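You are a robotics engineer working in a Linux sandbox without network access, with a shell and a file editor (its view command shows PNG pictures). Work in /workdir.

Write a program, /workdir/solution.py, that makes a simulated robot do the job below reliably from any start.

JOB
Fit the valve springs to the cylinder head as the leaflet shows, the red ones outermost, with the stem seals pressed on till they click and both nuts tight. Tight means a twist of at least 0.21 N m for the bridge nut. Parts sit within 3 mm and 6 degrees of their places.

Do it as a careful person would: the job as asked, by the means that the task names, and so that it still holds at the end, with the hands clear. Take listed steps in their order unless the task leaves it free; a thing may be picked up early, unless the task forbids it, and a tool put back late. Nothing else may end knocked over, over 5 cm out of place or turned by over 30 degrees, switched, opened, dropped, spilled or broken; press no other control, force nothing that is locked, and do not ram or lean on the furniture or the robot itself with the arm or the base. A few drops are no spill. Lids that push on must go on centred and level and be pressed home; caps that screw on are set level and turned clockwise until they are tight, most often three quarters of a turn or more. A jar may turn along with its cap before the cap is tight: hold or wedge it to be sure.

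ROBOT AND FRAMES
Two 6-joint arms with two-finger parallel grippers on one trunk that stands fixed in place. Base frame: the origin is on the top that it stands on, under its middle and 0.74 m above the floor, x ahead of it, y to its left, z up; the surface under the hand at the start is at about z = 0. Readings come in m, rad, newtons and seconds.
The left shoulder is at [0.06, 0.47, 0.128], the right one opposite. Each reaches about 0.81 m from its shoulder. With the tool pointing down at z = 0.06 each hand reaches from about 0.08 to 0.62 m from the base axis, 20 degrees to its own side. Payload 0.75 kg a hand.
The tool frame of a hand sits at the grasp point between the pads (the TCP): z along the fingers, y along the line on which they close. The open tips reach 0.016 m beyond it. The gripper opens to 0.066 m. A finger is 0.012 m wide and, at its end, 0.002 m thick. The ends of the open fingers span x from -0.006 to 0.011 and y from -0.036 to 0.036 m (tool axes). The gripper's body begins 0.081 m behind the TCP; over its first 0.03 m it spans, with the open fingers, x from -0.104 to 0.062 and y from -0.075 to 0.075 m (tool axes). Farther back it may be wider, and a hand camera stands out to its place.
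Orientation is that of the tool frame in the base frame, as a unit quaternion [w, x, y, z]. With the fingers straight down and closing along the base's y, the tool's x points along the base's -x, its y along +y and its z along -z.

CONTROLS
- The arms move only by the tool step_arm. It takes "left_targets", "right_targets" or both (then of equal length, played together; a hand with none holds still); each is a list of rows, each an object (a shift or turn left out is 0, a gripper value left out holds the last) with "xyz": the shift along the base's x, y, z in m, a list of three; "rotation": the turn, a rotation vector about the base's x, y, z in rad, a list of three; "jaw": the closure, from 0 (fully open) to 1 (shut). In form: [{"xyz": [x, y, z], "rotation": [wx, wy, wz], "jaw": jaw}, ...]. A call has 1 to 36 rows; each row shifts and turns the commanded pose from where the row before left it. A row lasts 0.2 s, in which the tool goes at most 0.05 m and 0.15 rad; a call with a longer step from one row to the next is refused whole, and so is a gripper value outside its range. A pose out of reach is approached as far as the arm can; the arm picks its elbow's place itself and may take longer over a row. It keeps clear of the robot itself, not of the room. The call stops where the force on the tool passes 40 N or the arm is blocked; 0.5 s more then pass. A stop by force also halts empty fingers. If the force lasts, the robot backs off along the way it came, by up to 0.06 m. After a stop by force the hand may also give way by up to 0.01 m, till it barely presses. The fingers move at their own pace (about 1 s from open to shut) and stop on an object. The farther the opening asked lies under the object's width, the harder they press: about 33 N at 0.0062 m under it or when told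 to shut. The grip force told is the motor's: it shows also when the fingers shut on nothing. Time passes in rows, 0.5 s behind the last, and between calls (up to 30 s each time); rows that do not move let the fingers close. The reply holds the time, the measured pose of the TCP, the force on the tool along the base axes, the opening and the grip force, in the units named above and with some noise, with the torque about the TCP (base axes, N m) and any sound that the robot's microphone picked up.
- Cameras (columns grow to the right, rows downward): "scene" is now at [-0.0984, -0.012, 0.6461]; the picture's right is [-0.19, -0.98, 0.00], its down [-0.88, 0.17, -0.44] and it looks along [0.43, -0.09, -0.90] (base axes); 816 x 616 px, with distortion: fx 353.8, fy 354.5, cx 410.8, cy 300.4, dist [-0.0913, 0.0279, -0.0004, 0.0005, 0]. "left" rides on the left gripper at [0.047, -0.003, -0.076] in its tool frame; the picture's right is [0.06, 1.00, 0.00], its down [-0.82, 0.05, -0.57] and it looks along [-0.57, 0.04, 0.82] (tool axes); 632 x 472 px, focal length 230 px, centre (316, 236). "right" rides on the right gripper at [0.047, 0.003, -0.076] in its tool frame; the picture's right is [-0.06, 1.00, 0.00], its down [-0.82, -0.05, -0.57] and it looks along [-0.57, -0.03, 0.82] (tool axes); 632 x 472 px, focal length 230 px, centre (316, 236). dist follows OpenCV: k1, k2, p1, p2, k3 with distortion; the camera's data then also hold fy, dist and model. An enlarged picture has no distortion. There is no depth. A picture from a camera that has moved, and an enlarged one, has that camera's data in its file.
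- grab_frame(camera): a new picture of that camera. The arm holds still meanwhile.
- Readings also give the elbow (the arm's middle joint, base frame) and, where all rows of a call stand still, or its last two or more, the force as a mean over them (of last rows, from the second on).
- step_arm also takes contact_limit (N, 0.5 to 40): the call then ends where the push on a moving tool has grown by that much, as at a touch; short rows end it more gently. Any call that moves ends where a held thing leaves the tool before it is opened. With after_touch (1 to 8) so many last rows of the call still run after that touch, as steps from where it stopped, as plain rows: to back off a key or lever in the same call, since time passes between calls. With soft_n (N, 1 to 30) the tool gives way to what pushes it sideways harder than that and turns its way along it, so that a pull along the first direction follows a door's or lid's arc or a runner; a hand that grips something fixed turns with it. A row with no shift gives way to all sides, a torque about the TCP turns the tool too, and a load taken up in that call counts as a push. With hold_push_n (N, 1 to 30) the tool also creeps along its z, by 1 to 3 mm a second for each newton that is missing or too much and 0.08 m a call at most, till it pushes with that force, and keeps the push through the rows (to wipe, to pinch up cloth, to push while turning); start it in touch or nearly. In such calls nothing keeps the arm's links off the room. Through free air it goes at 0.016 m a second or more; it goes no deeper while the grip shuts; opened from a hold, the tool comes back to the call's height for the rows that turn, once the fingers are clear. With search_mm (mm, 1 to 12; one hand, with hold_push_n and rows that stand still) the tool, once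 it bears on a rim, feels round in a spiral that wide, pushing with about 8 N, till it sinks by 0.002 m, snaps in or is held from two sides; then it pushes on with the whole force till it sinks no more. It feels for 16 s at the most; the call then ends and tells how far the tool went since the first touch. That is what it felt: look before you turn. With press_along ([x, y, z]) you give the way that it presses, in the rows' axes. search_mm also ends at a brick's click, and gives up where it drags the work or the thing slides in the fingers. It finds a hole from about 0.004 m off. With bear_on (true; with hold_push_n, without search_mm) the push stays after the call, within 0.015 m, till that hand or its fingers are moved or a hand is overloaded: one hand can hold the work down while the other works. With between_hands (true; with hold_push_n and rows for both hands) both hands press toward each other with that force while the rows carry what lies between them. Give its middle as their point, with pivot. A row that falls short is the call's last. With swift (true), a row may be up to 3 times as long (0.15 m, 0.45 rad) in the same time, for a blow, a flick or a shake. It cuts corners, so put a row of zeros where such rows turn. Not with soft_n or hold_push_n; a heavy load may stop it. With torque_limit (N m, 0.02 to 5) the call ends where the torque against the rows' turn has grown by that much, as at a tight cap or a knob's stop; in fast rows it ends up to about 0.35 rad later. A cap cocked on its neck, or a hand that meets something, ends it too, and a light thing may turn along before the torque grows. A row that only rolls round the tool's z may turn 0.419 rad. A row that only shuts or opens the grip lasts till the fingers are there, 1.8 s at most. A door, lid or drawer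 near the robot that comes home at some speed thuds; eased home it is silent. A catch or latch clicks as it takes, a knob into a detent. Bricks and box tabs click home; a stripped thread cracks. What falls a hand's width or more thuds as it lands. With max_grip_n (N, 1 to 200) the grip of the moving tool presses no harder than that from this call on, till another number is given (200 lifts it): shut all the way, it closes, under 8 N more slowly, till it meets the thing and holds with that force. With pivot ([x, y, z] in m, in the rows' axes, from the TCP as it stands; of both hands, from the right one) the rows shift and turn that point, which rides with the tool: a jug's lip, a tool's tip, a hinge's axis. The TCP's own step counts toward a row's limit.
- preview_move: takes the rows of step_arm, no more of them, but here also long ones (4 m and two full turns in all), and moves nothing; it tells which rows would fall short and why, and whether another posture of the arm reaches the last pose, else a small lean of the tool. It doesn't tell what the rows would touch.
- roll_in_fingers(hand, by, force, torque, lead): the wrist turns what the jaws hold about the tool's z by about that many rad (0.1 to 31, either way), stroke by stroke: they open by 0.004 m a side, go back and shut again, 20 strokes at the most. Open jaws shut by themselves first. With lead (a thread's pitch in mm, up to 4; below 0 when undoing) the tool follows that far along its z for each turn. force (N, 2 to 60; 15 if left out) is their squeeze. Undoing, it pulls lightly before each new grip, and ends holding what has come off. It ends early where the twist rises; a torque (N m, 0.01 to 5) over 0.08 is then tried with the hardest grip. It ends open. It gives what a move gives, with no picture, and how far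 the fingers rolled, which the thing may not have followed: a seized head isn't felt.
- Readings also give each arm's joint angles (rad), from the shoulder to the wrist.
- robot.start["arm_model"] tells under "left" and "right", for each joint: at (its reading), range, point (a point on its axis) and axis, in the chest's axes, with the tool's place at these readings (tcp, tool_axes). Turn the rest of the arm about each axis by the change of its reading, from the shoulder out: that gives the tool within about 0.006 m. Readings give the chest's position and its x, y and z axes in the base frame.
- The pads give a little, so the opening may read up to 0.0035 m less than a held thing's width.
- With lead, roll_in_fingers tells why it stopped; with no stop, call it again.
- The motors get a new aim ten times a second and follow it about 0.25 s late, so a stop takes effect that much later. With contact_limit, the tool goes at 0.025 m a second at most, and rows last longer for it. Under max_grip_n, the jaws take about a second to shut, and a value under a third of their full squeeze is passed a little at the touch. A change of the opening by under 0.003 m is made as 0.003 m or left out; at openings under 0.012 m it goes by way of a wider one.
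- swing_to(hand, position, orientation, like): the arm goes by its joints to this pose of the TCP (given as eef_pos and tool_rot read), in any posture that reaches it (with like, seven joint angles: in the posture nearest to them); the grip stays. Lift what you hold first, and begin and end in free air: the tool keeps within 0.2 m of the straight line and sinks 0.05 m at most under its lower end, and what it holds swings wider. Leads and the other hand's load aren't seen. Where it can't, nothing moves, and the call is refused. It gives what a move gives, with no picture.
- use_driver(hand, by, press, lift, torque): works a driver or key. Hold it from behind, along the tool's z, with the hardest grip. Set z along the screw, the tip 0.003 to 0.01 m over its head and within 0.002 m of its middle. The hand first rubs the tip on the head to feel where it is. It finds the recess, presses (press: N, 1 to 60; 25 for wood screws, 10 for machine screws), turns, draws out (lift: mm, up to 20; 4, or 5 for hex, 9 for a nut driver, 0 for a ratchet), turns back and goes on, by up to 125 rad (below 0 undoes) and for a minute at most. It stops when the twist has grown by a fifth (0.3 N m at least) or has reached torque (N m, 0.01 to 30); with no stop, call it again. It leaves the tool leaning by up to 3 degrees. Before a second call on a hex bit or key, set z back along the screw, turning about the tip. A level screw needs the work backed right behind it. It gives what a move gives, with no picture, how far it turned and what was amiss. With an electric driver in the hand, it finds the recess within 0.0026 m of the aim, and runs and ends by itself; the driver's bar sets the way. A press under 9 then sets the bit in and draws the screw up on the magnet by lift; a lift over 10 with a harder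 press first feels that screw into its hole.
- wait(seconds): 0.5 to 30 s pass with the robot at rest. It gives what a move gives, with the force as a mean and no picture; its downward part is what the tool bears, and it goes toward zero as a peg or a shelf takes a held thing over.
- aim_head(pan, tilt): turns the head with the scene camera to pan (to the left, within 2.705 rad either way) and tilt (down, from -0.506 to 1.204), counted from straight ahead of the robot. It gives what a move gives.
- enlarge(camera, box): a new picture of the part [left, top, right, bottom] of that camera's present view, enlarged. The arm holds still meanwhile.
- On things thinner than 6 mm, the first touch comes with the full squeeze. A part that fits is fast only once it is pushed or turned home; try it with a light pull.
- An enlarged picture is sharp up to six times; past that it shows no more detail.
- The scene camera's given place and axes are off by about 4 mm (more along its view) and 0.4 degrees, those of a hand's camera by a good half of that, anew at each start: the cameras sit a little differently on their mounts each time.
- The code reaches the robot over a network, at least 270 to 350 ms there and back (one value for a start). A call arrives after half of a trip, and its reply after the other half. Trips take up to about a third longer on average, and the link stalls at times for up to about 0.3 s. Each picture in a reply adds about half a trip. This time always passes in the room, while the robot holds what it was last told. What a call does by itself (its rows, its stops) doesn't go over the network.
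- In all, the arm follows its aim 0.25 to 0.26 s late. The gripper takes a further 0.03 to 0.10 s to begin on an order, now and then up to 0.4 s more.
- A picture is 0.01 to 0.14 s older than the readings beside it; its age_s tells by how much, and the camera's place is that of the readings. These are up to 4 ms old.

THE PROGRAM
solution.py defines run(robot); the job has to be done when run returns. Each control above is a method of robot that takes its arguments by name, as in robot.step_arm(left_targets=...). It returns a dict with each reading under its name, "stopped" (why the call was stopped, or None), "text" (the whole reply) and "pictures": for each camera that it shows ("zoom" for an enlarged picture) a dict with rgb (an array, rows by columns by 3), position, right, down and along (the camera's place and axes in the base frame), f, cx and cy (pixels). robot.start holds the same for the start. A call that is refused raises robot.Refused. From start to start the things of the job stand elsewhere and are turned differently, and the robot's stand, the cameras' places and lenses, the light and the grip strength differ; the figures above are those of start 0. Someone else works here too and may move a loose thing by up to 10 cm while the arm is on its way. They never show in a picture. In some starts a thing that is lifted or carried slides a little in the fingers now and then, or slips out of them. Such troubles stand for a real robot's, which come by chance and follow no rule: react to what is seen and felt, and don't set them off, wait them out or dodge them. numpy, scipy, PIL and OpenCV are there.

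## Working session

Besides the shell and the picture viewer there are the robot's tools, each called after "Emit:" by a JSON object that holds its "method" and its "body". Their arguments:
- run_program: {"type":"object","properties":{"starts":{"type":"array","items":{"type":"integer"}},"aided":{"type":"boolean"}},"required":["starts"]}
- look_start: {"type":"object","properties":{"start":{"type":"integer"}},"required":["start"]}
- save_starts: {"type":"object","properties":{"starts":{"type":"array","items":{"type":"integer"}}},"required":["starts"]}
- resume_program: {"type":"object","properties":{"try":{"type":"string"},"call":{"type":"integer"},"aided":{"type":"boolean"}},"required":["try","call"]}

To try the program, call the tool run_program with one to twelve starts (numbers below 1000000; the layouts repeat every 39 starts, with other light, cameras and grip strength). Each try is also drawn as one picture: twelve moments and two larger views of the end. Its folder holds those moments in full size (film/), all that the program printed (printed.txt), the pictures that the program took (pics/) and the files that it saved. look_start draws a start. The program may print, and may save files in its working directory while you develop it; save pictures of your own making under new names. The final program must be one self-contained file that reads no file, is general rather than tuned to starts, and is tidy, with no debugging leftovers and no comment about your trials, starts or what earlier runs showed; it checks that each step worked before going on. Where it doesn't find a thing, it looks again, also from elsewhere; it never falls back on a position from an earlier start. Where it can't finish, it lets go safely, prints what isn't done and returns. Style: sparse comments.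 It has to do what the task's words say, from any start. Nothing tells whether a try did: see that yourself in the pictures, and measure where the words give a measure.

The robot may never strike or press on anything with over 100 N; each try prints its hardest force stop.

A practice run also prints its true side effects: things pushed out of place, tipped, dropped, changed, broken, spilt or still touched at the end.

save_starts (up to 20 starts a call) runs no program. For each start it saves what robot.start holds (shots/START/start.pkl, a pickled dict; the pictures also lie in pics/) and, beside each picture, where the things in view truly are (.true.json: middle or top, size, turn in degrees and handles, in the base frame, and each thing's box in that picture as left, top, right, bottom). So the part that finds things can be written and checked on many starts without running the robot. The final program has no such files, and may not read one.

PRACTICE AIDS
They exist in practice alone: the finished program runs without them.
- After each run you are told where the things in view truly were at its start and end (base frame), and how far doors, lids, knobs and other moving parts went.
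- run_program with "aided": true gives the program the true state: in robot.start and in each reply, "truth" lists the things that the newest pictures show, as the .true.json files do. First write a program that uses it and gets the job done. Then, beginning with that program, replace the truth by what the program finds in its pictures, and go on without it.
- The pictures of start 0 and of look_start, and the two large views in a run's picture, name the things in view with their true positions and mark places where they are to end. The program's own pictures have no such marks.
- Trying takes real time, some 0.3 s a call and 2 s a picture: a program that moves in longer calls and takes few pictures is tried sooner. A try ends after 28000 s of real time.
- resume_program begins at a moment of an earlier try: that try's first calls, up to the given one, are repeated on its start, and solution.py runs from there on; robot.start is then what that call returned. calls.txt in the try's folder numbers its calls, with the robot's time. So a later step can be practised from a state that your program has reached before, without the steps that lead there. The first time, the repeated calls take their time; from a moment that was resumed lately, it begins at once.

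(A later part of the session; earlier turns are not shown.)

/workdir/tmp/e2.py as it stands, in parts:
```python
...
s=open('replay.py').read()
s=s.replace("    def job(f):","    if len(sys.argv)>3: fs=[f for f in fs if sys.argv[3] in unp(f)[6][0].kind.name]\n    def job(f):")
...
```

```bash
cd /workdir && sed -n 1483,2048p solution.py
```

```text
class Bench:
    """What is known of the table, and the ways of looking at it."""

    def __init__(self, robot):
        self.robot, self.chart = robot, Chart()
        self.arms = [Arm(robot, side, self.chart) for side in SHOULDER]
        self.loose, self.fitted, self.poor_views = [], [], []

    def seat(self, kind, y):
        return self.chart.place(HEAD) @ frame(pos=(0, y * MM, kind.seat))

    def parts(self):
        return self.loose + [Part(kind, self.seat(kind, y)) for kind, y in self.fitted]

    def solids(self, *but):
        return self.chart.solids() + [part.solid for part in self.parts() if part not in but]

    def nearest_arm(self, point):
        return min(self.arms, key=lambda arm: norm(point - SHOULDER[arm.side]))

    def park(self, arm):
        goal = frame(DOWN, SHOULDER[arm.side] + (0.19, 0, 0.17))
        if norm(twist(goal, arm.pose)[:3]) > 0.05:
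            arm.travel(goal, self.solids())

    def travel(self, arm, goal):
        for other in self.arms:
            if other is not arm:
                self.park(other)
        arm.travel(goal, self.solids())
        if norm(twist(arm.drawn_in(goal), arm.pose)[:3]) > 0.03:
            arm.travel(goal, self.solids())

    def overlook(self, arm, point, height, aside=0.0):
        """Brings the hand's camera over a point, if there is room."""
        out = point - SHOULDER[arm.side]
        rot = about(UP, np.arctan2(out[1], out[0]) + aside) @ DOWN
        goal = arm.drawn_in(frame(rot, point + rot[:, 0] * 0.3 * height + UP * height))
        if arm.room(self.solids(), goal[None], OPEN)[0] < 0.012:
            return False
        self.travel(arm, goal)
        return True

    def overview(self, pan=0.0):
        """The table as the head's camera shows it, with the fixtures entered in the chart."""
        for arm in self.arms:
            self.park(arm)
        self.robot.aim_head(pan=pan, tilt=0.95)
        lens = Shot.of(self.robot.grab_frame(camera="scene")["pictures"]["scene"])
        boxes = [lens.box(carry(lens.pose, [(a - 0.28, b - 0.21, 1), (a + 0.28, b + 0.21, 1)]))
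                 for a, b in itertools.product((-0.74, -0.25, 0.25, 0.74), (-0.16, 0.25, 0.66))]
        tiles = [Shot.of(self.robot.enlarge(camera="scene", box=box)["pictures"]["zoom"]) for box in boxes]
        view = from_above(tiles, 0.5 * MM)
        self.scene = view.pose
        for fixture, middle in SEARCH_AREAS.items():
            view.pose = self.scene_pose()
            merit, pose = locate(view, fixture, middle, 0.16)
            moved = fixture not in self.chart.known or norm(twist(pose, self.chart.place(fixture))[:3]) > 0.012
            if merit > 0.3 and moved:
                self.chart.enter(fixture, pose)
                if fixture is not LEAFLET:
                    seen = fit(view.scaled(0.7 * MM), fixture.shape, pose, (3, 2, 1.5, 1.5), spread(0.01, 0.008))
                    self.chart.learn(fixture, self.scene_pose, *seen)
        return view

    def scene_pose(self):
        return twisted(self.scene, self.chart["scene"])

    def search(self, view, kinds, spare=0):
        """Adds to the loose parts those of these kinds that a view from above shows and that are still missing."""
        coarse = view.scaled(1.2 * MM)
        coarse.clear = coarse.covered(TABLE.at(self.chart.place(HEAD)).corners)
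        for solid in ROBOT + [solid.at(self.chart.place(LEAFLET)) for solid in LEAFLET.solids]:
            coarse.hide(solid.corners)
        for solid in HEAD.solids[2 * (spare > 0):]:
            coarse.hide(solid.at(self.chart.place(HEAD)).corners)
        for part in self.parts():
            coarse.hide(part.hull, 4)
        for kind in kinds:
            if kind is RETAINER:
                for peg in BOARDS[0].solids[1:]:
                    coarse.hide(peg.at(self.chart.place(BOARDS[0])).corners)
            missing = kind.count - sum(part.kind is kind for part in self.parts())
            found = lying_about(view, coarse, kind, self.solids(), max(missing, 0) + spare)
            self.loose = found + self.loose

    def views(self):
        """Views from above: the head's camera's, then the hands', beginning where the work was going on."""
        near = min(self.arms, key=lambda arm: arm.pose[2, 3]).pose[:3, 3]
        yield self.overview()
        spots = carry(self.chart.place(HEAD), list(itertools.product(
            (-0.26, -0.13, 0, 0.13, 0.24), np.arange(-0.5, 0.51, 1 / 6), [-HEAD.height])))
        for spot in spots[norm(spots - near).argsort()]:
            arm = self.nearest_arm(spot)
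            reached = 0.2 < norm(spot - SHOULDER[arm.side]) < 0.65 and TRUNK.gap(spot) > 0.1
            if reached and self.overlook(arm, spot, 0.13 + 0.04 * (abs(spot[1]) < 0.2)):
                arm.jaws(OPEN)
                yield from_above([arm.past_fingers(arm.look())], 0.6 * MM)
        yield from map(self.overview, (0.25, -0.25))

    def arm_for(self, part, seat):
        """Of the arms that reach the part, the one nearest to its seat."""
        arm = self.nearest_arm(seat[:3, 3])
        return arm if reaches(arm, part.middle) else self.nearest_arm(part.middle)

    def find(self, kind, seat):
        """A loose part of this kind that was seen from close by, and the arm to take it with."""
        views = None
        while True:
            for part in [part for part in self.loose if part.kind is kind]:
                arm = self.arm_for(part, seat)
                if part in self.loose and self.examine(arm, part):
                    return arm, part
                self.forget(part)
                if views is None:
                    break
            views = views or self.views()
            view = next(views, None)
            if view is None:
                raise Stuck(f"no {kind.name} is to be found")
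            self.search(view, [kind], spare=1)

    def forget(self, part):
        self.loose = [other for other in self.loose if other is not part]

    def sight(self, arm, shot, fixture=HEAD):
        """Mends the chart, and the picture's place, by what the picture shows of a fixture."""
        view, place = arm.past_fingers(shot), self.chart.place(fixture)
        bridged = fixture is HEAD and (BRIDGE, 0) in self.fitted
        shape, prior = BRIDGED if bridged else fixture.shape, spread(0.01, 0.04)
        for part in self.parts() + ([arm.load] if arm.held else []):
            if part.kind is NUT or not bridged:
                view.hide(part.hull, 2 * MM * shot.f / norm(part.middle - shot.eye))
        if fixture is not HEAD:
            view.hide(HEAD.solids[0].at(self.chart.place(HEAD)).corners)
        coarse, k = view.scaled(MM), shot.f * MM / shot.eye[2]
        ray = unit(place[:3, 3] - shot.eye)
        wide = [twisted(place, np.r_[ray * depth * MM, ray * roll * DEG])
                for depth in (-6, 0, 6) for roll in range(-8, 9, 2)]
        for poses, span in (([place], 7 if fixture is HEAD else 13), (wide, 32)):
            pose = sweep(coarse, shape, poses, span, 0.8)[0][1]
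            pose, _ = fit(coarse, shape, pose, (4, 3, 3, 2), prior)
            pose, information = fit(view, shape, pose, (2 * k, 1 + k, 2, 1.5), prior)
            merit = agreement(view, shape, pose, 1.2 + 0.3 * k)
            trusted = len(poses) == 1 and norm(twist(pose, place)[:3]) < 0.006
            level = not arm.calibrated or angle(pose[:3, 2], UP) < 3 * DEG
            if level and merit > (0.3 if trusted else 0.42):
                self.chart.loosen(arm.side, fixture)
                self.chart.learn(fixture, lambda: arm.pose @ arm.mount, pose, information)
                shot.pose = arm.pose @ arm.mount
                return True
            if fixture is not HEAD:
                break
        return False

    def calibrate(self, arm):
        """Finds the fingers, the cylinder head and the nearer board in the hand's pictures."""
        point, found, sighted = self.seat(SEAL, 40 * np.sign(SHOULDER[arm.side][1]))[:3, 3], False, 0
        for aside, height in ((0, 0.14), (0.7, 0.11), (-0.7, 0.12), (0.3, 0.18), (-0.3, 0.1)):
            if (not found or sighted < 3) and self.overlook(arm, point, height, aside):
                found = found or arm.find_fingers()
                sighted += self.sight(arm, arm.look())
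        if not found or sighted < 3:
            raise Trouble(f"the {arm.side} hand's camera does not show the cylinder head")
        arm.calibrated = True
        for board in BOARDS:
            if board in self.chart.known and self.nearest_arm(self.chart.place(board)[:3, 3]) is arm:
                for aside, height in ((0, 0.15), (0.7, 0.11)):
                    if self.overlook(arm, self.chart.place(board)[:3, 3], height, aside):
                        self.sight(arm, arm.look(), board)

    def examine(self, arm, part):
        """Looks closely at a loose part and at those beside it, from elsewhere too if in doubt."""
        seen, eyes = [], [eye for eye, point in self.poor_views if norm(point - part.middle) < 0.02]
        arm.jaws(0.05)
        for _ in range(3):
            goal = next((goal for goal in viewpoints(arm, part, self.solids(part))
                         if all(norm((goal @ arm.mount)[:3, 3] - eye) > 0.06 for eye in eyes)), None)
            if goal is None:
                break
            eyes.append((goal @ arm.mount)[:3, 3])
            self.poor_views.append((eyes[-1], part.middle))
            self.travel(arm, goal)
            wide = arm.look()
            for fixture in self.chart.known:
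                if fixture is not LEAFLET and norm(self.chart.place(fixture)[:3, 3] - part.middle) < 0.2:
                    self.sight(arm, wide, fixture)
            for other in self.loose:
                beside = other is not part and norm(other.middle - part.middle) < 0.06 + other.kind.size
                if beside and not seen and arm.blind(arm.pose[None], other.hull)[0] < 0.2:
                    self.recheck(arm.past_fingers(wide), other, [other.pose], 0.01, SURE)
            shot = arm.past_fingers(arm.look(around(part.middle, part.kind.size + 0.024)))
            if self.recheck(shot, part, with_guesses(shot, part), 0.022, 1.5 * LIKELY):
                self.poor_views.pop()
                again = any(part.kind.alike(part.pose, pose) and norm(pose[:3, 3] - part.middle) < 4 * MM
                            for pose in seen)
                if part.merit > SURE or again and (part.kind.shape.tint or part.merit > 0.75 * SURE):
                    self.loose = [other for other in self.loose
                                  if other is part or norm(other.middle - part.middle) > 0.006]
                    return True
                seen.append(part.pose)
            elif not seen:
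                break
        return False

    def recheck(self, shot, part, poses, span, least):
        seen = recognise(shot, part.kind, poses, span, self.solids(part), 8)
        sunk = gap_to(self.chart.solids(), seen.hull).min() < -6 * MM
        found = seen.merit > (SURE if sunk or norm(seen.middle - part.middle) > span + 0.01 else least)
        if found:
            part.pose, part.merit = seen.pose, seen.merit
        return found

    def check_load(self, arm):
        """Measures how the part sits in the fingers."""
        load, kind = arm.load, arm.held.kind
        shot = arm.look(around(load.middle, kind.size + 0.008))
        shot = arm.past_fingers(shot) if isinstance(kind, Spring) else shot
        swings = sorted(range(-60, 61, 10), key=abs)
        poses = [twisted(load.pose, np.r_[0 * UP, arm.pose[:3, 1] * swing * DEG]) for swing in swings]
        if self.recheck(shot, load, poses, 0.008, LIKELY):
            held = Part(kind, inv(arm.pose) @ load.pose)
            if abs(held.middle[1]) < 2.5 * MM and (load.merit > SURE or norm(held.middle - arm.held.middle) < 3 * MM):
                arm.held = held


# ---------------------------------------------------------------- the job

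STEPS = [(SEAL, STEMS[::-1]), (RED, STEMS[::-3]), (BLUE, STEMS[2:0:-1]),
         (RETAINER, STEMS), (BRIDGE, (0,)), (NUT, STUDS)]
STROKE, PITCH = 2.55, 1.25 * MM
SEATED, TIGHT, FIRM = 0.1, 0.22, 0.28


class Job(Bench):

    def __init__(self, robot):
        super().__init__(robot)
        self.setbacks = Trouble, robot.Refused, ValueError, cv2.error
        self.clicked, self.tight = set(), set()

    def prepare(self, attempt):
        view = self.overview((0.0, 0.25, -0.25)[attempt % 3])
        if HEAD not in self.chart.known:
            raise Trouble("the cylinder head is not to be seen")
        for arm in self.arms[::-1]:
            self.calibrate(arm)
        view.pose = self.scene_pose()
        self.search(view, (BRIDGE, RED, BLUE, SEAL, NUT, RETAINER))
        return True

    def grounded(self, part):
        """The part at the height at which it rests on what is under it."""
        drops = np.arange(-6, 6.1, 0.25)[:, None] * MM * UP
        return Part(part.kind, shifted(part.pose, rested(part, self.solids(part), drops, 3 * MM)))

    def first_to_take(self, arm, part, seat, reluctance):
        """The part, or a loose one that is in the way of a good grip on it."""
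        def cost(other):
            solids = self.solids(part, other)
            return choose_grip(arm, self.grounded(part), seat, solids, reluctance)[0] + 1.5 * (other is not part)

        beside = [other for other in self.loose if other is not part and other.solid.gap(part.hull).min() < 0.04]
        first = min([part] + beside, key=cost) if beside else part
        if first is not part and not self.examine(arm, first):
            self.forget(first)
            raise Trouble(f"a {first.kind.name} is no longer where it was")
        return first

    def take(self, arm, part, seat, reluctance):
        """Picks a part up."""
        kind, solids, lying = part.kind, self.solids(part), self.grounded(part)
        cost, tool, width = choose_grip(arm, lying, seat, solids, reluctance)
        if not np.isfinite(cost):
            self.loose = sorted(self.loose, key=lambda other: other is part)
            raise Trouble(f"there is no room to grip a {kind.name}")
        tool, opening = opened(tool, width, solids)
        offset = shifted(tool, -lying.middle)
        ahead = shifted(offset, -offset[:3, 2] * (kind.top + LEAD))
        lifts = np.arange(0, 0.08, 0.004)[:, None] * UP
        room = clearance(solids, shifted(ahead, lying.middle + lifts), fingers(opening))
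        lift = lifts[(room > 0.007).argmax()]
        arm.shunned.append(tool)
        arm.jaws(opening)
        self.travel(arm, shifted(ahead, part.middle + lift))
        shot = arm.past_fingers(arm.look(around(part.middle, kind.size + 0.012)))
        if not self.recheck(shot, part, [part.pose], 0.012, LIKELY):
            raise Trouble(f"a {kind.name} is no longer where it was")
        arm.settle(shifted(ahead, part.middle + lift), UP * TIP, 1.5 * MM, 4 * MM, 3)
        if lift.any():
            arm.settle(shifted(ahead, part.middle), UP * TIP, 1.5 * MM, 3 * MM, 3, contact_limit=18)
        arm.settle(shifted(offset, part.middle), UP * TIP, 1 * MM, 0.8 * MM, 5, contact_limit=18)
        if norm(offset[:3, 3] + part.middle - arm.pose[:3, 3]) > 5 * MM:
            raise Trouble(f"the {arm.side} hand does not get at a {kind.name}")
        arm.jaws(0)
        if arm.width < width - 5 * MM:
            arm.jaws(opening)
            raise Trouble(f"the fingers missed a {kind.name}")
        self.forget(part)
        arm.held = Part(kind, centred(kind, inv(arm.pose) @ part.pose))
        arm.rise(0.03, 0.008)
        arm.shunned.pop()
        self.check_load(arm)

    def aimed(self, arm, rot, y, height):
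        """The tool's pose, turned about like rot, that holds its part true and that far over its seat."""
        held, seat = arm.held, self.seat(arm.held.kind, y)
        axis = rot @ held.pose[:3, 2]
        rot = shortest_turn(axis * np.sign(axis[2]), UP) @ rot
        if held.kind is BRIDGE:
            axis = rot @ held.pose[:3, 1]
            rot = shortest_turn(axis * np.sign(axis @ seat[:3, 1]), seat[:3, 1]) @ rot
        return frame(rot, seat[:3, 3] + UP * height - rot @ held.middle)

    def hover(self, arm, rot, y):
        """Brings the held part just over its stem or stud."""
        kind = arm.held.kind
        entry = kind.entry - kind.seat
        self.travel(arm, self.aimed(arm, rot, y, entry + 0.018))
        for height, within in ((6 * MM, 1.5 * MM), (5 * MM, 0.6 * MM)):
            if not self.sight(arm, arm.look()):
                self.overview()
                raise Trouble("the cylinder head is not where it was")
            self.check_load(arm)
            arm.settle(self.aimed(arm, rot, y, entry + height), carry(arm.held.pose, kind.ends), within, 3 * MM, 6)

    def let_go(self, arm):
        part, arm.held = arm.load, None
        arm.jaws(arm.width + 0.012)
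        arm.rise(0.035, 0.008)
        return part

    def put_down(self, arm, takers):
        """Sets the held part on the table, for another grip."""
        kind, tool = arm.held.kind, choose_rest(arm, takers, self.solids())
        if tool is None:
            raise Trouble(f"there is no place to put a {kind.name} down")
        arm.shunned.append(tool)
        self.travel(arm, shifted(tool, UP * 0.022))
        self.check_load(arm)
        arm.slide(shifted(tool, UP * (0.005 - carry(tool, arm.held.hull)[:, 2].min())), 0.005)
        arm.push(1.5, 2)
        arm.shunned.pop()
        self.loose.insert(0, self.let_go(arm))

    def over_seat(self, part, y):
        """How far a part is from its seat: sideways, in height and in its tilt."""
        seat = self.seat(part.kind, y)
        axis = part.pose[:3, 2] * (np.sign(part.pose[2, 2]) if part.kind.either_way else 1)
        off = part.middle - seat[:3, 3]
        return norm(off[:2]), off[2], angle(axis, UP)

    def insert(self, arm, rot, y):
        """Lets the held part down its stem or stud."""
        kind = arm.held.kind
        arm.shunned.append(self.aimed(arm, rot, y, 0))
        self.hover(arm, rot, y)
        height = entered = kind.entry - kind.seat - 4 * MM
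        arm.slide(self.aimed(arm, rot, y, height), 0.003)
        for force in (3, 5.5, 7.5):
            heard = arm.push(force, 1 + height / 0.014) + (arm.push(2, 0.8) if force > 3 else "")
            if "snap" in heard and kind is SEAL:
                self.clicked.add(y)
            self.sight(arm, arm.look())
            self.check_load(arm)
            aside, height, tilt = self.over_seat(arm.load, y)
            if aside > (4.5 if height < entered + 2 * MM else 2.2) * MM or tilt > 12 * DEG:
                break
            if height < kind.slack:
                return self.let_go(arm)
        raise Trouble(f"a {kind.name} did not go on")

    def inspect(self, arm, kind, y, height=0.0):
        """The part on this stem or stud; if it does not sit right, it counts as loose again."""
        self.fitted = [place for place in self.fitted if place != (kind, y)]
        part = Part(kind, shifted(self.seat(kind, y), UP * height))
        self.loose.insert(0, part)
        self.sight(arm, arm.look())
        shot = arm.past_fingers(arm.look(around(part.middle, kind.size + 0.012)))
        if not (self.recheck(shot, part, [part.pose], 0.01, 1.5 * LIKELY) and self.accept(part, y)):
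            raise Trouble(f"a {kind.name} does not sit right")
        return part

    def accept(self, part, y):
        """Counts a part as fitted if it sits right."""
        aside, height, tilt = self.over_seat(part, y)
        kind = part.kind
        square = aside < (5 if kind is NUT else 2.6) * MM and tilt < (10 if kind is SEAL else 5.5) * DEG
        if not (square and -3 * MM < height < kind.slack):
            return False
        self.forget(part)
        self.fitted.append((kind, y))
        return True

    def advance(self, kind, y, attempt):
        """Gets a part of this kind into its place, or a grip nearer to that."""
        seat, reluctance = self.seat(kind, y), min(0.6 * attempt, 2.5)
        arm = next((arm for arm in self.arms if arm.held), None)
        if arm is None:
            arm, part = self.find(kind, seat)
            if self.accept(part, y):
                return True
            self.take(arm, self.first_to_take(arm, part, seat, reluctance) if attempt else part, seat, reluctance)
        if arm.held.kind is not kind:
            self.put_down(arm, {arm: 0})
            return False
        costs, tools = fitting(arm, kind, arm.held.pose[None], np.array([arm.width]), seat, self.solids())
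        if costs[0] > REGRASP + reluctance:
            held, widths, _ = grips(kind)
            again = fitting(arm, kind, held[::7], widths[::7], seat, self.solids())[0].min()
            self.put_down(arm, {self.nearest_arm(seat[:3, 3]): 0, arm: min(again + reluctance, REGRASP)})
            return False
        self.insert(arm, tools[0, :3, :3], y)
        self.inspect(arm, kind, y, 7.5 * MM * (kind is NUT))
        return True

    def ensure(self, kind, y):
        if (kind, y) not in self.fitted:
            self.persist(self.advance, kind, y)

    def press_on(self, y, attempt):
        """Presses a seal home with the fingertips, either side of the stem."""
        self.ensure(SEAL, y)
        arm = self.nearest_arm(self.seat(SEAL, y)[:3, 3])
        held = held_at(DOWN, UP * SEAL.top, 3.5, 0)
        tool = best_turns(arm, self.seat(SEAL, y) @ SPINS, held[None], np.array([0.004]), self.solids())[1][0]
        arm.shunned.append(tool)
        arm.jaws(0.02)
        self.travel(arm, shifted(tool, UP * 0.04))
        self.sight(arm, arm.look())
        goal = frame(tool[:3, :3], self.seat(SEAL, y)[:3, 3] - tool[:3, :3] @ held[:3, 3])
        arm.slide(shifted(goal, UP * 0.016), 0.005)
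        arm.jaws(0.0085)
        arm.settle(shifted(goal, UP * 0.013), UP * TIP, 0.7 * MM, 3 * MM, 6)
        if "snap" in arm.push(30 if attempt else 26, 3) + arm.push(1, 2.4):
            self.clicked.add(y)
        arm.rise(0.04)
        arm.jaws(0.026)
        height = self.over_seat(self.inspect(arm, SEAL, y), y)[1]
        return y in self.clicked or attempt >= 3 and height < 0.7 * MM

    def over_nut(self, y, roll):
        self.ensure(NUT, y)
        seat = self.seat(NUT, y)[:3, 3]
        arm = self.nearest_arm(seat)
        arm.jaws(0.044)
        self.travel(arm, arm.upright(seat + UP * 0.05, roll))
        return arm

    def stroke(self, arm, nut, y, start, end, torque):
        """Turns a nut with one grip, between these angles of the wrist; tells whether the twist grew to the torque."""
        tool, short = arm.upright(nut.middle + UP * (TIP - 2.5 * MM), start), abs(end - start) < 1
        arm.settle(shifted(tool, -tool[:3, 0] * (3 if short else 1) * MM), UP * TIP, 0.8 * MM, 1.5 * MM, 5)
        arm.jaws(0)
        if arm.width < 2 * NUT.radius - 4 * MM:
            raise Trouble("the fingers missed a nut")
        gripped, unthreaded = arm.pose, self.over_seat(nut, y)[1] > 6.3 * MM
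        press = {"hold_push_n": 2.0, "press_along": [0, 0, -1]} if unthreaded else {}
        stopped = arm.roll(end, (end - start) * PITCH / 4, 0.04 if short else 0.142, torque_limit=torque, **press)
        if unthreaded and arm.pose[2, 3] > gripped[2, 3] + 3 * MM:
            arm.held = Part(NUT, centred(NUT, inv(gripped) @ nut.pose))
            self.fitted.remove((NUT, y))
            raise Trouble("a nut came off its stud")
        arm.jaws(0.044)
        if stopped and "torque" not in stopped:
            raise Trouble(f"the {arm.side} arm was stopped: {stopped}")
        return bool(stopped)

    def run_down(self, y, gap, attempt):
        """Turns a nut down to this gap over the bridge, or till it bears."""
        arm, height = self.over_nut(y, -STROKE), 4 * MM
        for _ in range(12):
            nut = self.inspect(arm, NUT, y, height)
            height = self.over_seat(nut, y)[1]
            end, low = min((height - gap) / PITCH * 2 * np.pi - STROKE, STROKE), height < 2.5 * MM
            stopped = end > 1.5 - STROKE and self.stroke(arm, nut, y, -STROKE, end, SEATED if low else TIGHT)
            if stopped and not low:
                self.stroke(arm, nut, y, arm.joints[5], -STROKE, FIRM)
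                break
            if stopped or end < STROKE:
                arm.rise(0.035, 0.008)
                return True
            arm.roll(-STROKE, -MM, 0.142)
            height -= STROKE / np.pi * PITCH
        raise Trouble("a nut does not go down its stud")

    def tighten(self, y, attempt):
        """Tightens a nut in strokes too short for the fingers to roll off it."""
        if attempt:
            self.run_down(y, -3 * MM, attempt)
        arm = self.over_nut(y, 0)
        for torque in [FIRM] * 6 + [TIGHT] * 3:
            nut = self.inspect(arm, NUT, y)
            if self.over_seat(nut, y)[1] < 2 * MM and self.stroke(arm, nut, y, 0, 0.35, torque):
                self.tight.add(y)
                break
            arm.roll(0, -MM, 0.1)
        arm.rise(0.035, 0.008)
        return y in self.tight

    def persist(self, step, *arguments):
        """Tries a step until it has worked."""
        why = "it did not work"
        for attempt in range(10):
            try:
                if step(*arguments, attempt):
                    for arm in self.arms:
                        arm.shunned, self.poor_views = [], []
                    return
            except self.setbacks as setback:
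                why = str(setback)
                for arm in self.arms:
                    self.back_off(arm)
        raise Stuck(why)

    def back_off(self, arm):
        with suppress(*self.setbacks):
            if not arm.held and arm.width > 0.012:
                arm.jaws(arm.width + 0.004)
            if arm.pose[2, 3] < 0.2:
                arm.rise(0.03)

    def work(self):
        self.persist(self.prepare)
        for kind, places in STEPS:
            for y in places:
                self.ensure(kind, y)
                if kind is SEAL and y not in self.clicked:
                    self.persist(self.press_on, y)
            self.loose = [part for part in self.loose if part.kind is not kind]
        # A nut that bore on the bridge while the other was still high would tip it.
        for y, gap in zip(STUDS + STUDS[:1], (MM, -3 * MM, -3 * MM)):
            self.persist(self.run_down, y, gap)
        for y in STUDS:
            self.persist(self.tighten, y)

    def retire(self):
        """Sets down what is still held and takes the hands out of the way."""
        for arm in self.arms:
            with suppress(*self.setbacks):
                if arm.held:
                    self.put_down(arm, {arm: 0})
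            with suppress(*self.setbacks):
                if arm.held:
                    arm.push(2, 7)
                    self.let_go(arm)
            with suppress(*self.setbacks):
                self.park(arm)

    def undone(self):
        missing = [(kind, sum((kind, y) not in self.fitted for y in places)) for kind, places in STEPS]
        counts = [(f"{kind.name} not fitted", count) for kind, count in missing]
        counts += [("seal not heard to click", len(STEMS) - len(self.clicked)),
                   ("nut not tight", len(STUDS) - len(self.tight))]
        return [f"{count} x {what}" for what, count in counts if count]


def run(robot):
    job = Job(robot)
    try:
        job.work()
    except Stuck as stuck:
        print(f"Stopped: {stuck}.")
    job.retire()
    undone = ", ".join(job.undone())
    print(f"Not done: {undone}." if undone else "All parts are fitted and both nuts are tight.")
```

```bash
cd /workdir && cat runs/038_start215/pics/023_right.json 2>/dev/null | head -40; ls runs/038_start215/pics | head -40 | tr '\n' ' '; for d in runs/037_* runs/038_*; do echo $d $(grep aim_head $d/calls.txt | awk '{print $1"@"$2}' | tr '\n' ' ') "|" $(ls $d/pics | grep scene.png | tr '\n' ' '); done
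```

```text
{"position": [0.2289, -0.1626, 0.2992], "right": [-0.8401, 0.5426, 0.0012], "down": [0.4438, 0.6859, 0.5767], "along": [0.312, 0.485, -0.817], "f": 230.3, "cx": 316.0, "cy": 236.0, "age_s": 0.108}000_left.json 000_left.png 000_right.json 000_right.png 000_scene.json 000_scene.png 005_scene.json 005_scene.png 006_zoom.json 006_zoom.png 007_zoom.json 007_zoom.png 008_zoom.json 008_zoom.png 009_zoom.json 009_zoom.png 010_zoom.json 010_zoom.png 011_zoom.json 011_zoom.png 012_zoom.json 012_zoom.png 013_zoom.json 013_zoom.png 014_zoom.json 014_zoom.png 015_zoom.json 015_zoom.png 017_zoom.json 017_zoom.png 018_zoom.json 018_zoom.png 022_zoom.json 022_zoom.png 023_right.json 023_right.png 026_right.json 026_right.png 028_right.json 028_right.png runs/037_start205 3@5.7 | 000_scene.png 005_scene.png
runs/037_start206 3@6.2 | 000_scene.png 005_scene.png
runs/037_start209 3@6.2 288@545.3 493@868.8 609@1074.3 | 000_scene.png 005_scene.png 330_scene.png 543_scene.png 663_scene.png
runs/037_start211 3@8.5 222@400.4 593@1037.8 | 000_scene.png 005_scene.png 260_scene.png 648_scene.png
runs/037_start213 3@6.2 47@92.0 544@939.4 562@966.3 | 000_scene.png 005_scene.png 060_scene.png 597_scene.png 615_scene.png
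runs/037_start214 3@6.6 | 000_scene.png 005_scene.png
runs/037_start230 3@8.7 477@852.4 | 000_scene.png 005_scene.png 528_scene.png
runs/037_start235 3@9.5 | 000_scene.png 005_scene.png
runs/038_start215 3@9.2 291@554.4 | 000_scene.png 005_scene.png 336_scene.png
runs/038_start217 3@9.2 | 000_scene.png 005_scene.png
runs/038_start218 3@5.6 303@570.6 | 000_scene.png 005_scene.png 348_scene.png
runs/038_start219 3@9.1 | 000_scene.png 005_scene.png
runs/038_start221 3@8.7 | 000_scene.png 005_scene.png
runs/038_start222 3@5.9 | 000_scene.png 005_scene.png
runs/038_start223 3@8.3 188@359.3 | 000_scene.png 005_scene.png 223_scene.png
runs/038_start227 3@5.6 | 000_scene.png 005_scene.png
```

```bash
cd /workdir && cat > tmp/before.py <<'E'
import sys,os,cv2,numpy as np
rows=[]
for spec in sys.argv[2:]:
    d,n=spec.split(':'); n=int(n)
    names=sorted([f[:-4] for f in os.listdir(f'runs/{d}/pics') if f.endswith('.png')],key=lambda s:int(s.split('_')[0]))
    pre=[s for s in names if int(s.split('_')[0])<n][-int(sys.argv[1]):]
    w,h=200,150
    ims=[cv2.putText(cv2.resize(cv2.imread(f'runs/{d}/pics/{s}.png'),(w,h)),d[-3:]+' '+s,(4,14),0,0.45,(0,255,255),1) for s in pre]
    rows.append(np.hstack(ims))
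cv2.imwrite('tmp/m.png',np.vstack(rows))
E
./py tmp/before.py 9 037_start209:330 037_start209:543 037_start209:663 037_start211:260 037_start211:648 037_start213:60 && cp tmp/m.png tmp/m1.png && ./py tmp/before.py 9 037_start213:597 037_start213:615 037_start230:528 038_start215:336 038_start218:348 038_start223:223 && cp tmp/m.png tmp/m2.png
```

```text
(no output)
```

View /workdir/tmp/m1.png

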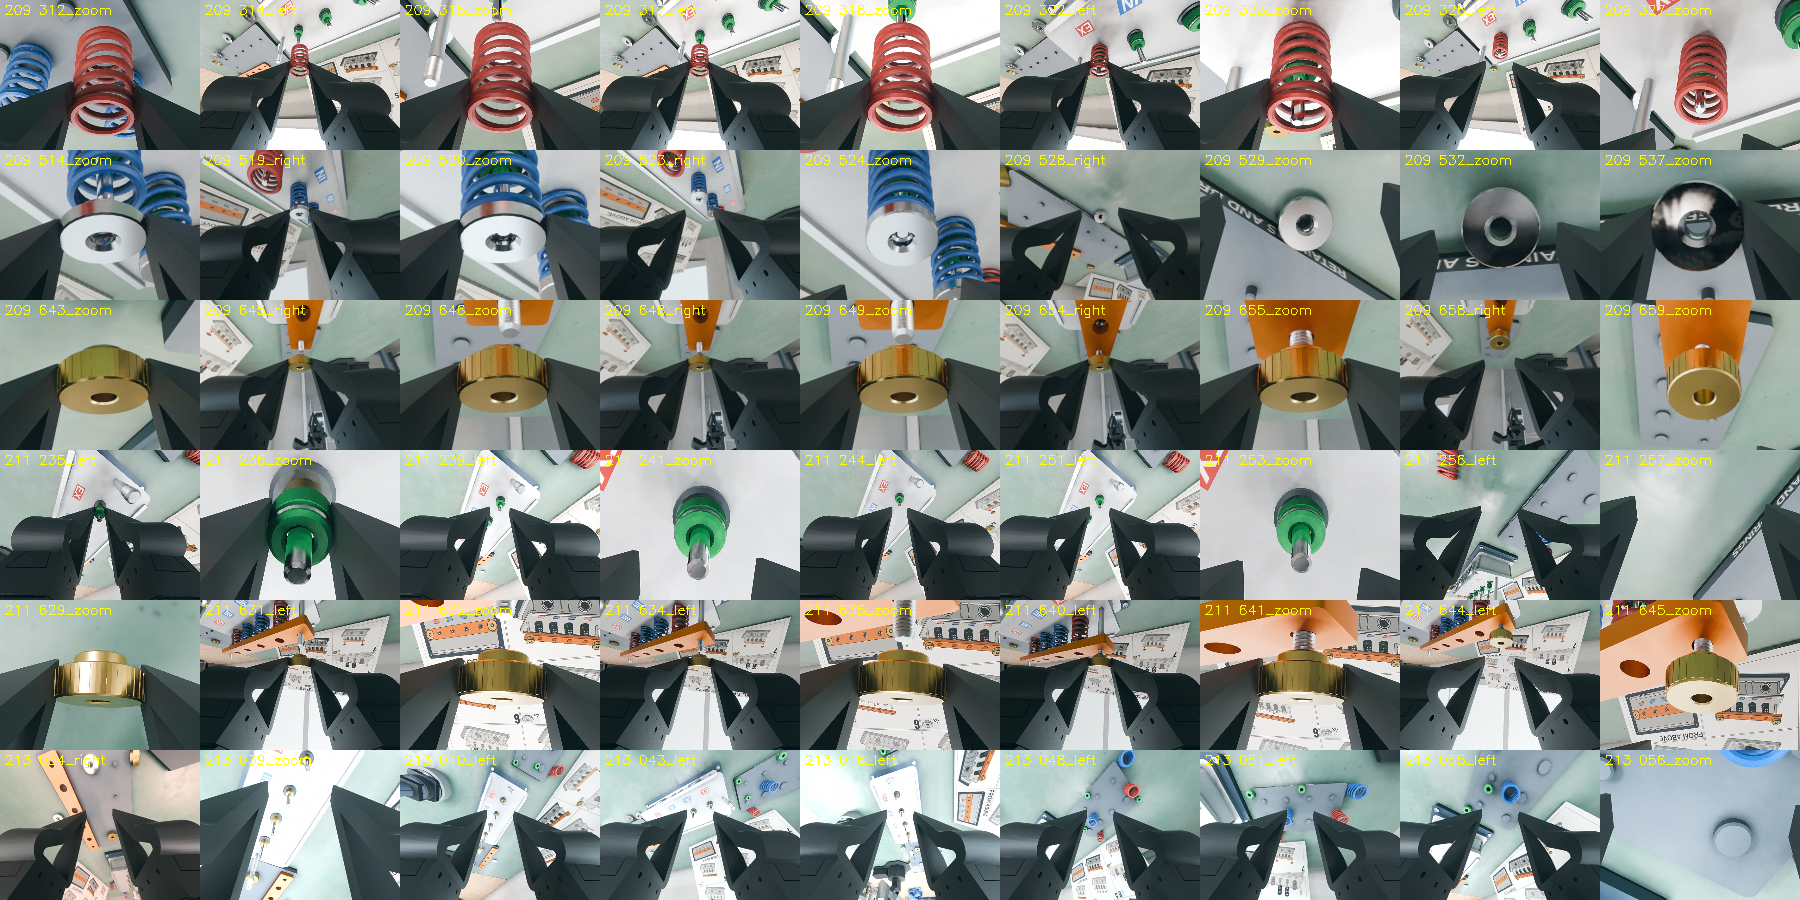

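View /workdir/tmp/m2.png

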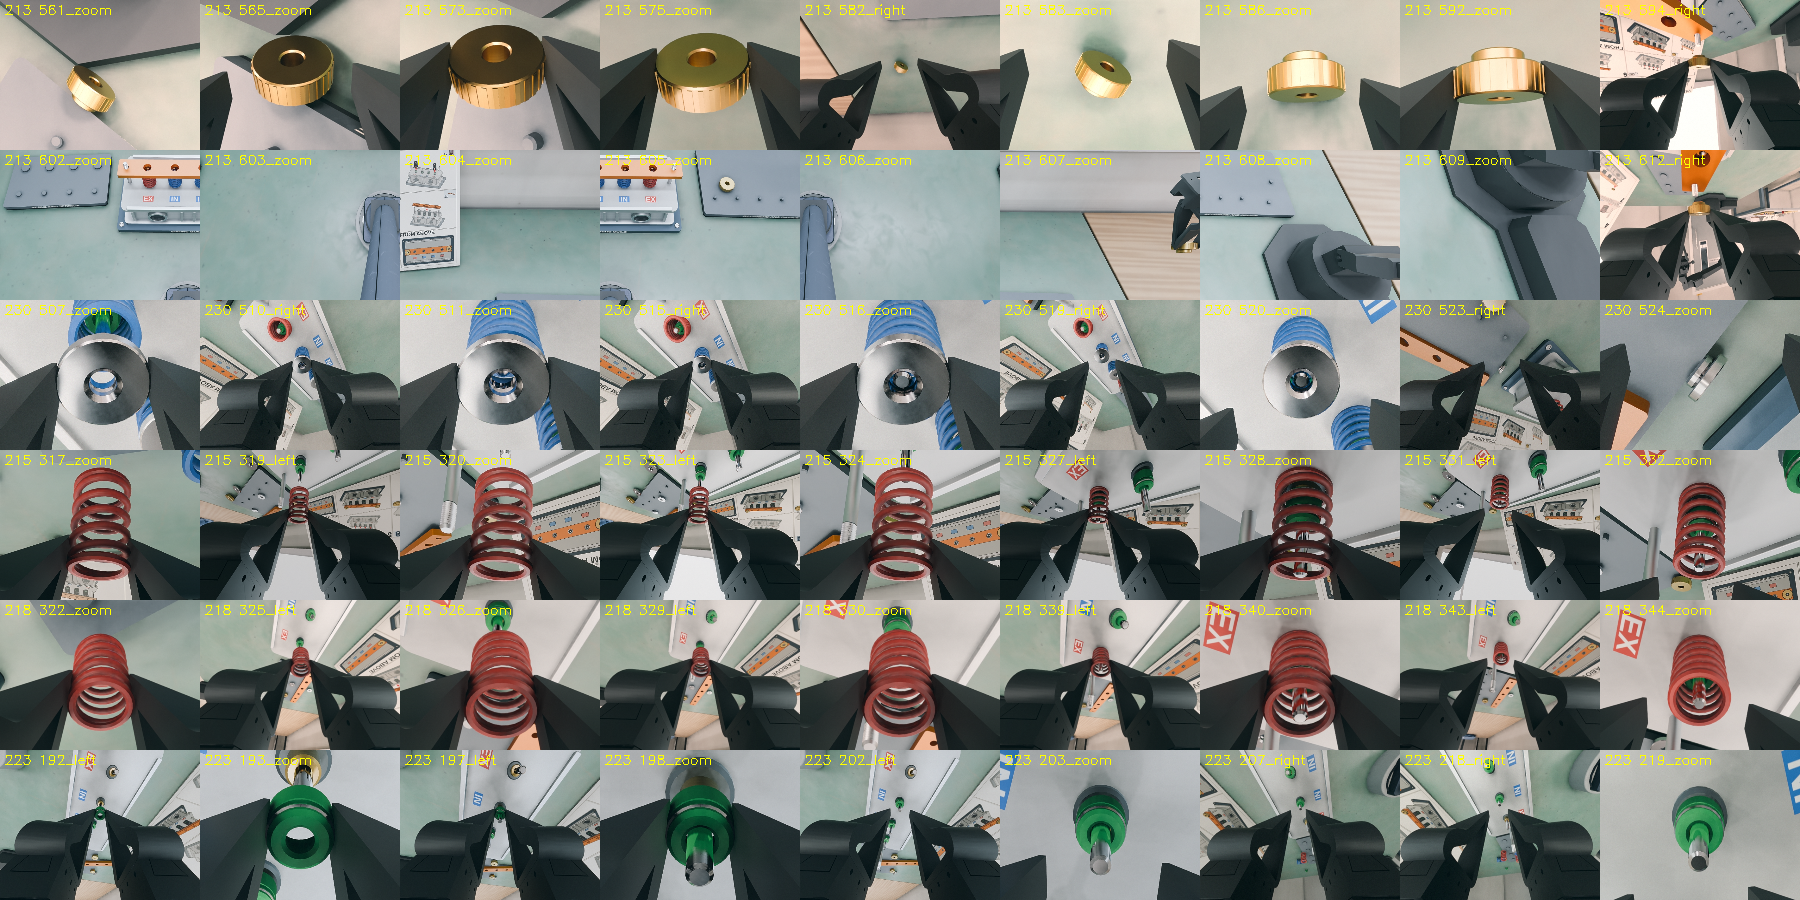

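```bash
cd /workdir && sed -n 1083,1101p solution.py && cat > tmp/allz.py <<'E'
import sys,os,cv2,numpy as np
out=[]
for d in sys.argv[2:]:
    names=sorted([f[:-4] for f in os.listdir(f'runs/{d}/pics') if f.endswith('.png')],key=lambda s:int(s.split('_')[0]))
    z=[];skip=0
    for s in names:
        if s.endswith('scene') and not s.startswith('000'): skip=12; continue
        if s.endswith('zoom'):
            if skip: skip-=1; continue
            z.append(s)
    w,h,cols=88,66,22
    ims=[cv2.putText(cv2.resize(cv2.imread(f'runs/{d}/pics/{s}.png'),(w,h),interpolation=cv2.INTER_AREA),s[:-5],(1,10),0,0.36,(255,0,255),1) for s in z]
    ims=[cv2.putText(np.zeros((h,w,3),np.uint8),d[9:],(4,40),0,0.9,(255,255,255),2)]+ims
    while len(ims)%cols: ims.append(np.zeros_like(ims[0]))
    out+= [np.hstack(ims[i:i+cols]) for i in range(0,len(ims),cols)]
cv2.imwrite(sys.argv[1],np.vstack(out))
E
./py tmp/allz.py tmp/z1.png 038_start227 038_start215; ./py tmp/allz.py tmp/z2.png 038_start217 038_start218;  ./py tmp/allz.py tmp/z3.png 038_start219 038_start221; ./py tmp/allz.py tmp/z4.png 038_start222 038_start223
```

```text
    def step(self, rows, **options):
        reply = self.read(self.robot.step_arm(**{self.side + "_targets": rows}, **options))
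        if reply["stopped"]:
            self.aim = self.joints + self.lag(self.joints, 0)
        if self.held and (self.width < 7 * MM or "left the tool" in (reply["stopped"] or "")):
            name, self.held = self.held.kind.name, None
            raise Trouble(f"a {name} slipped out of the {self.side} hand")
        return reply

    def play(self, path, trust=1.0, **options):
        """Runs through the joint angles, a row each, then mends the idea of where the aim is; gives why it stopped."""
        rows, aim, sides = self.rows(path)
        for first in range(0, len(rows), 36):
            stopped = self.step(rows[first:first + 36], **options)["stopped"]
            if stopped:
                return stopped
        least, most = (self.joints + self.lag(self.joints, np.where(abs(sides) < 1, end, sides)) for end in (-1, 1))
        self.aim = aim + trust * (aim.clip(least, most) - aim)
```

View /workdir/tmp/z1.png

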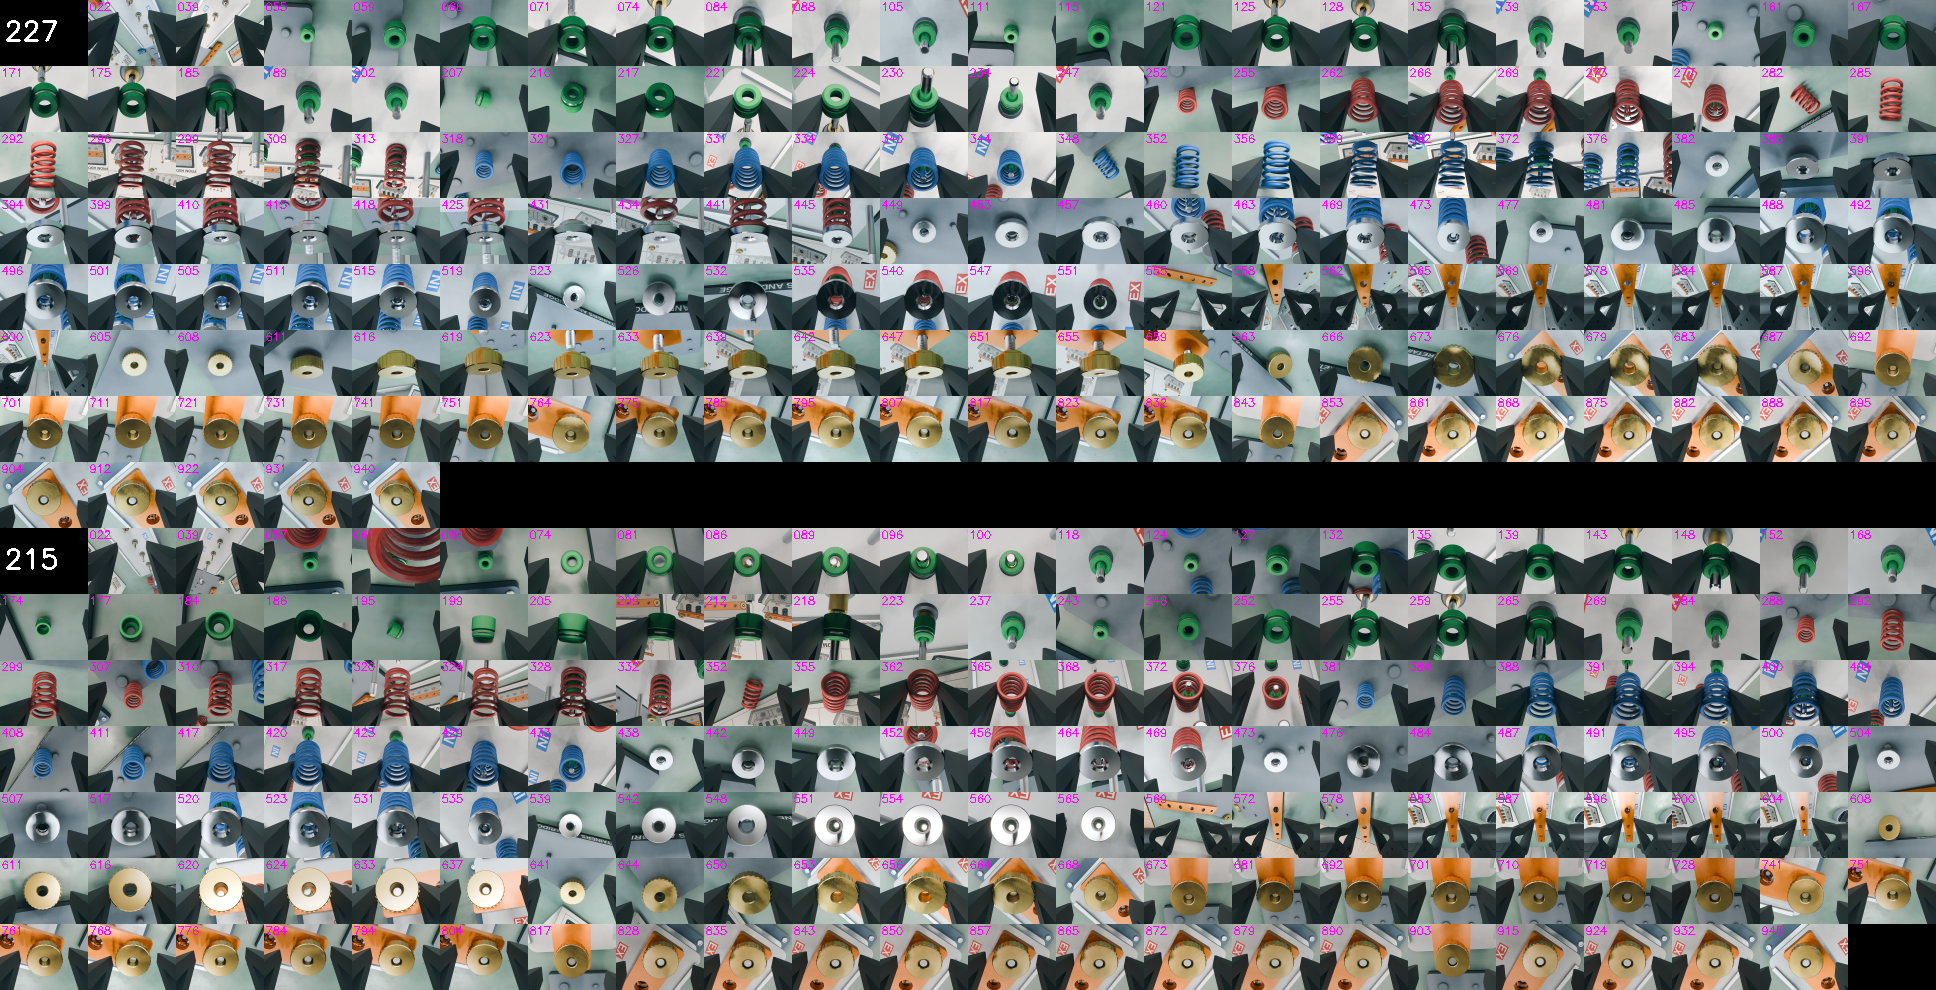

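```bash
cd /workdir && ./py tmp/allz.py tmp/z5.png 037_start209 037_start211; ./py tmp/allz.py tmp/z6.png 037_start213 037_start230; ./py tmp/allz.py tmp/z7.png 037_start205 037_start206; ./py tmp/allz.py tmp/z8.png 037_start214 037_start235
```

```text
(no output)
```

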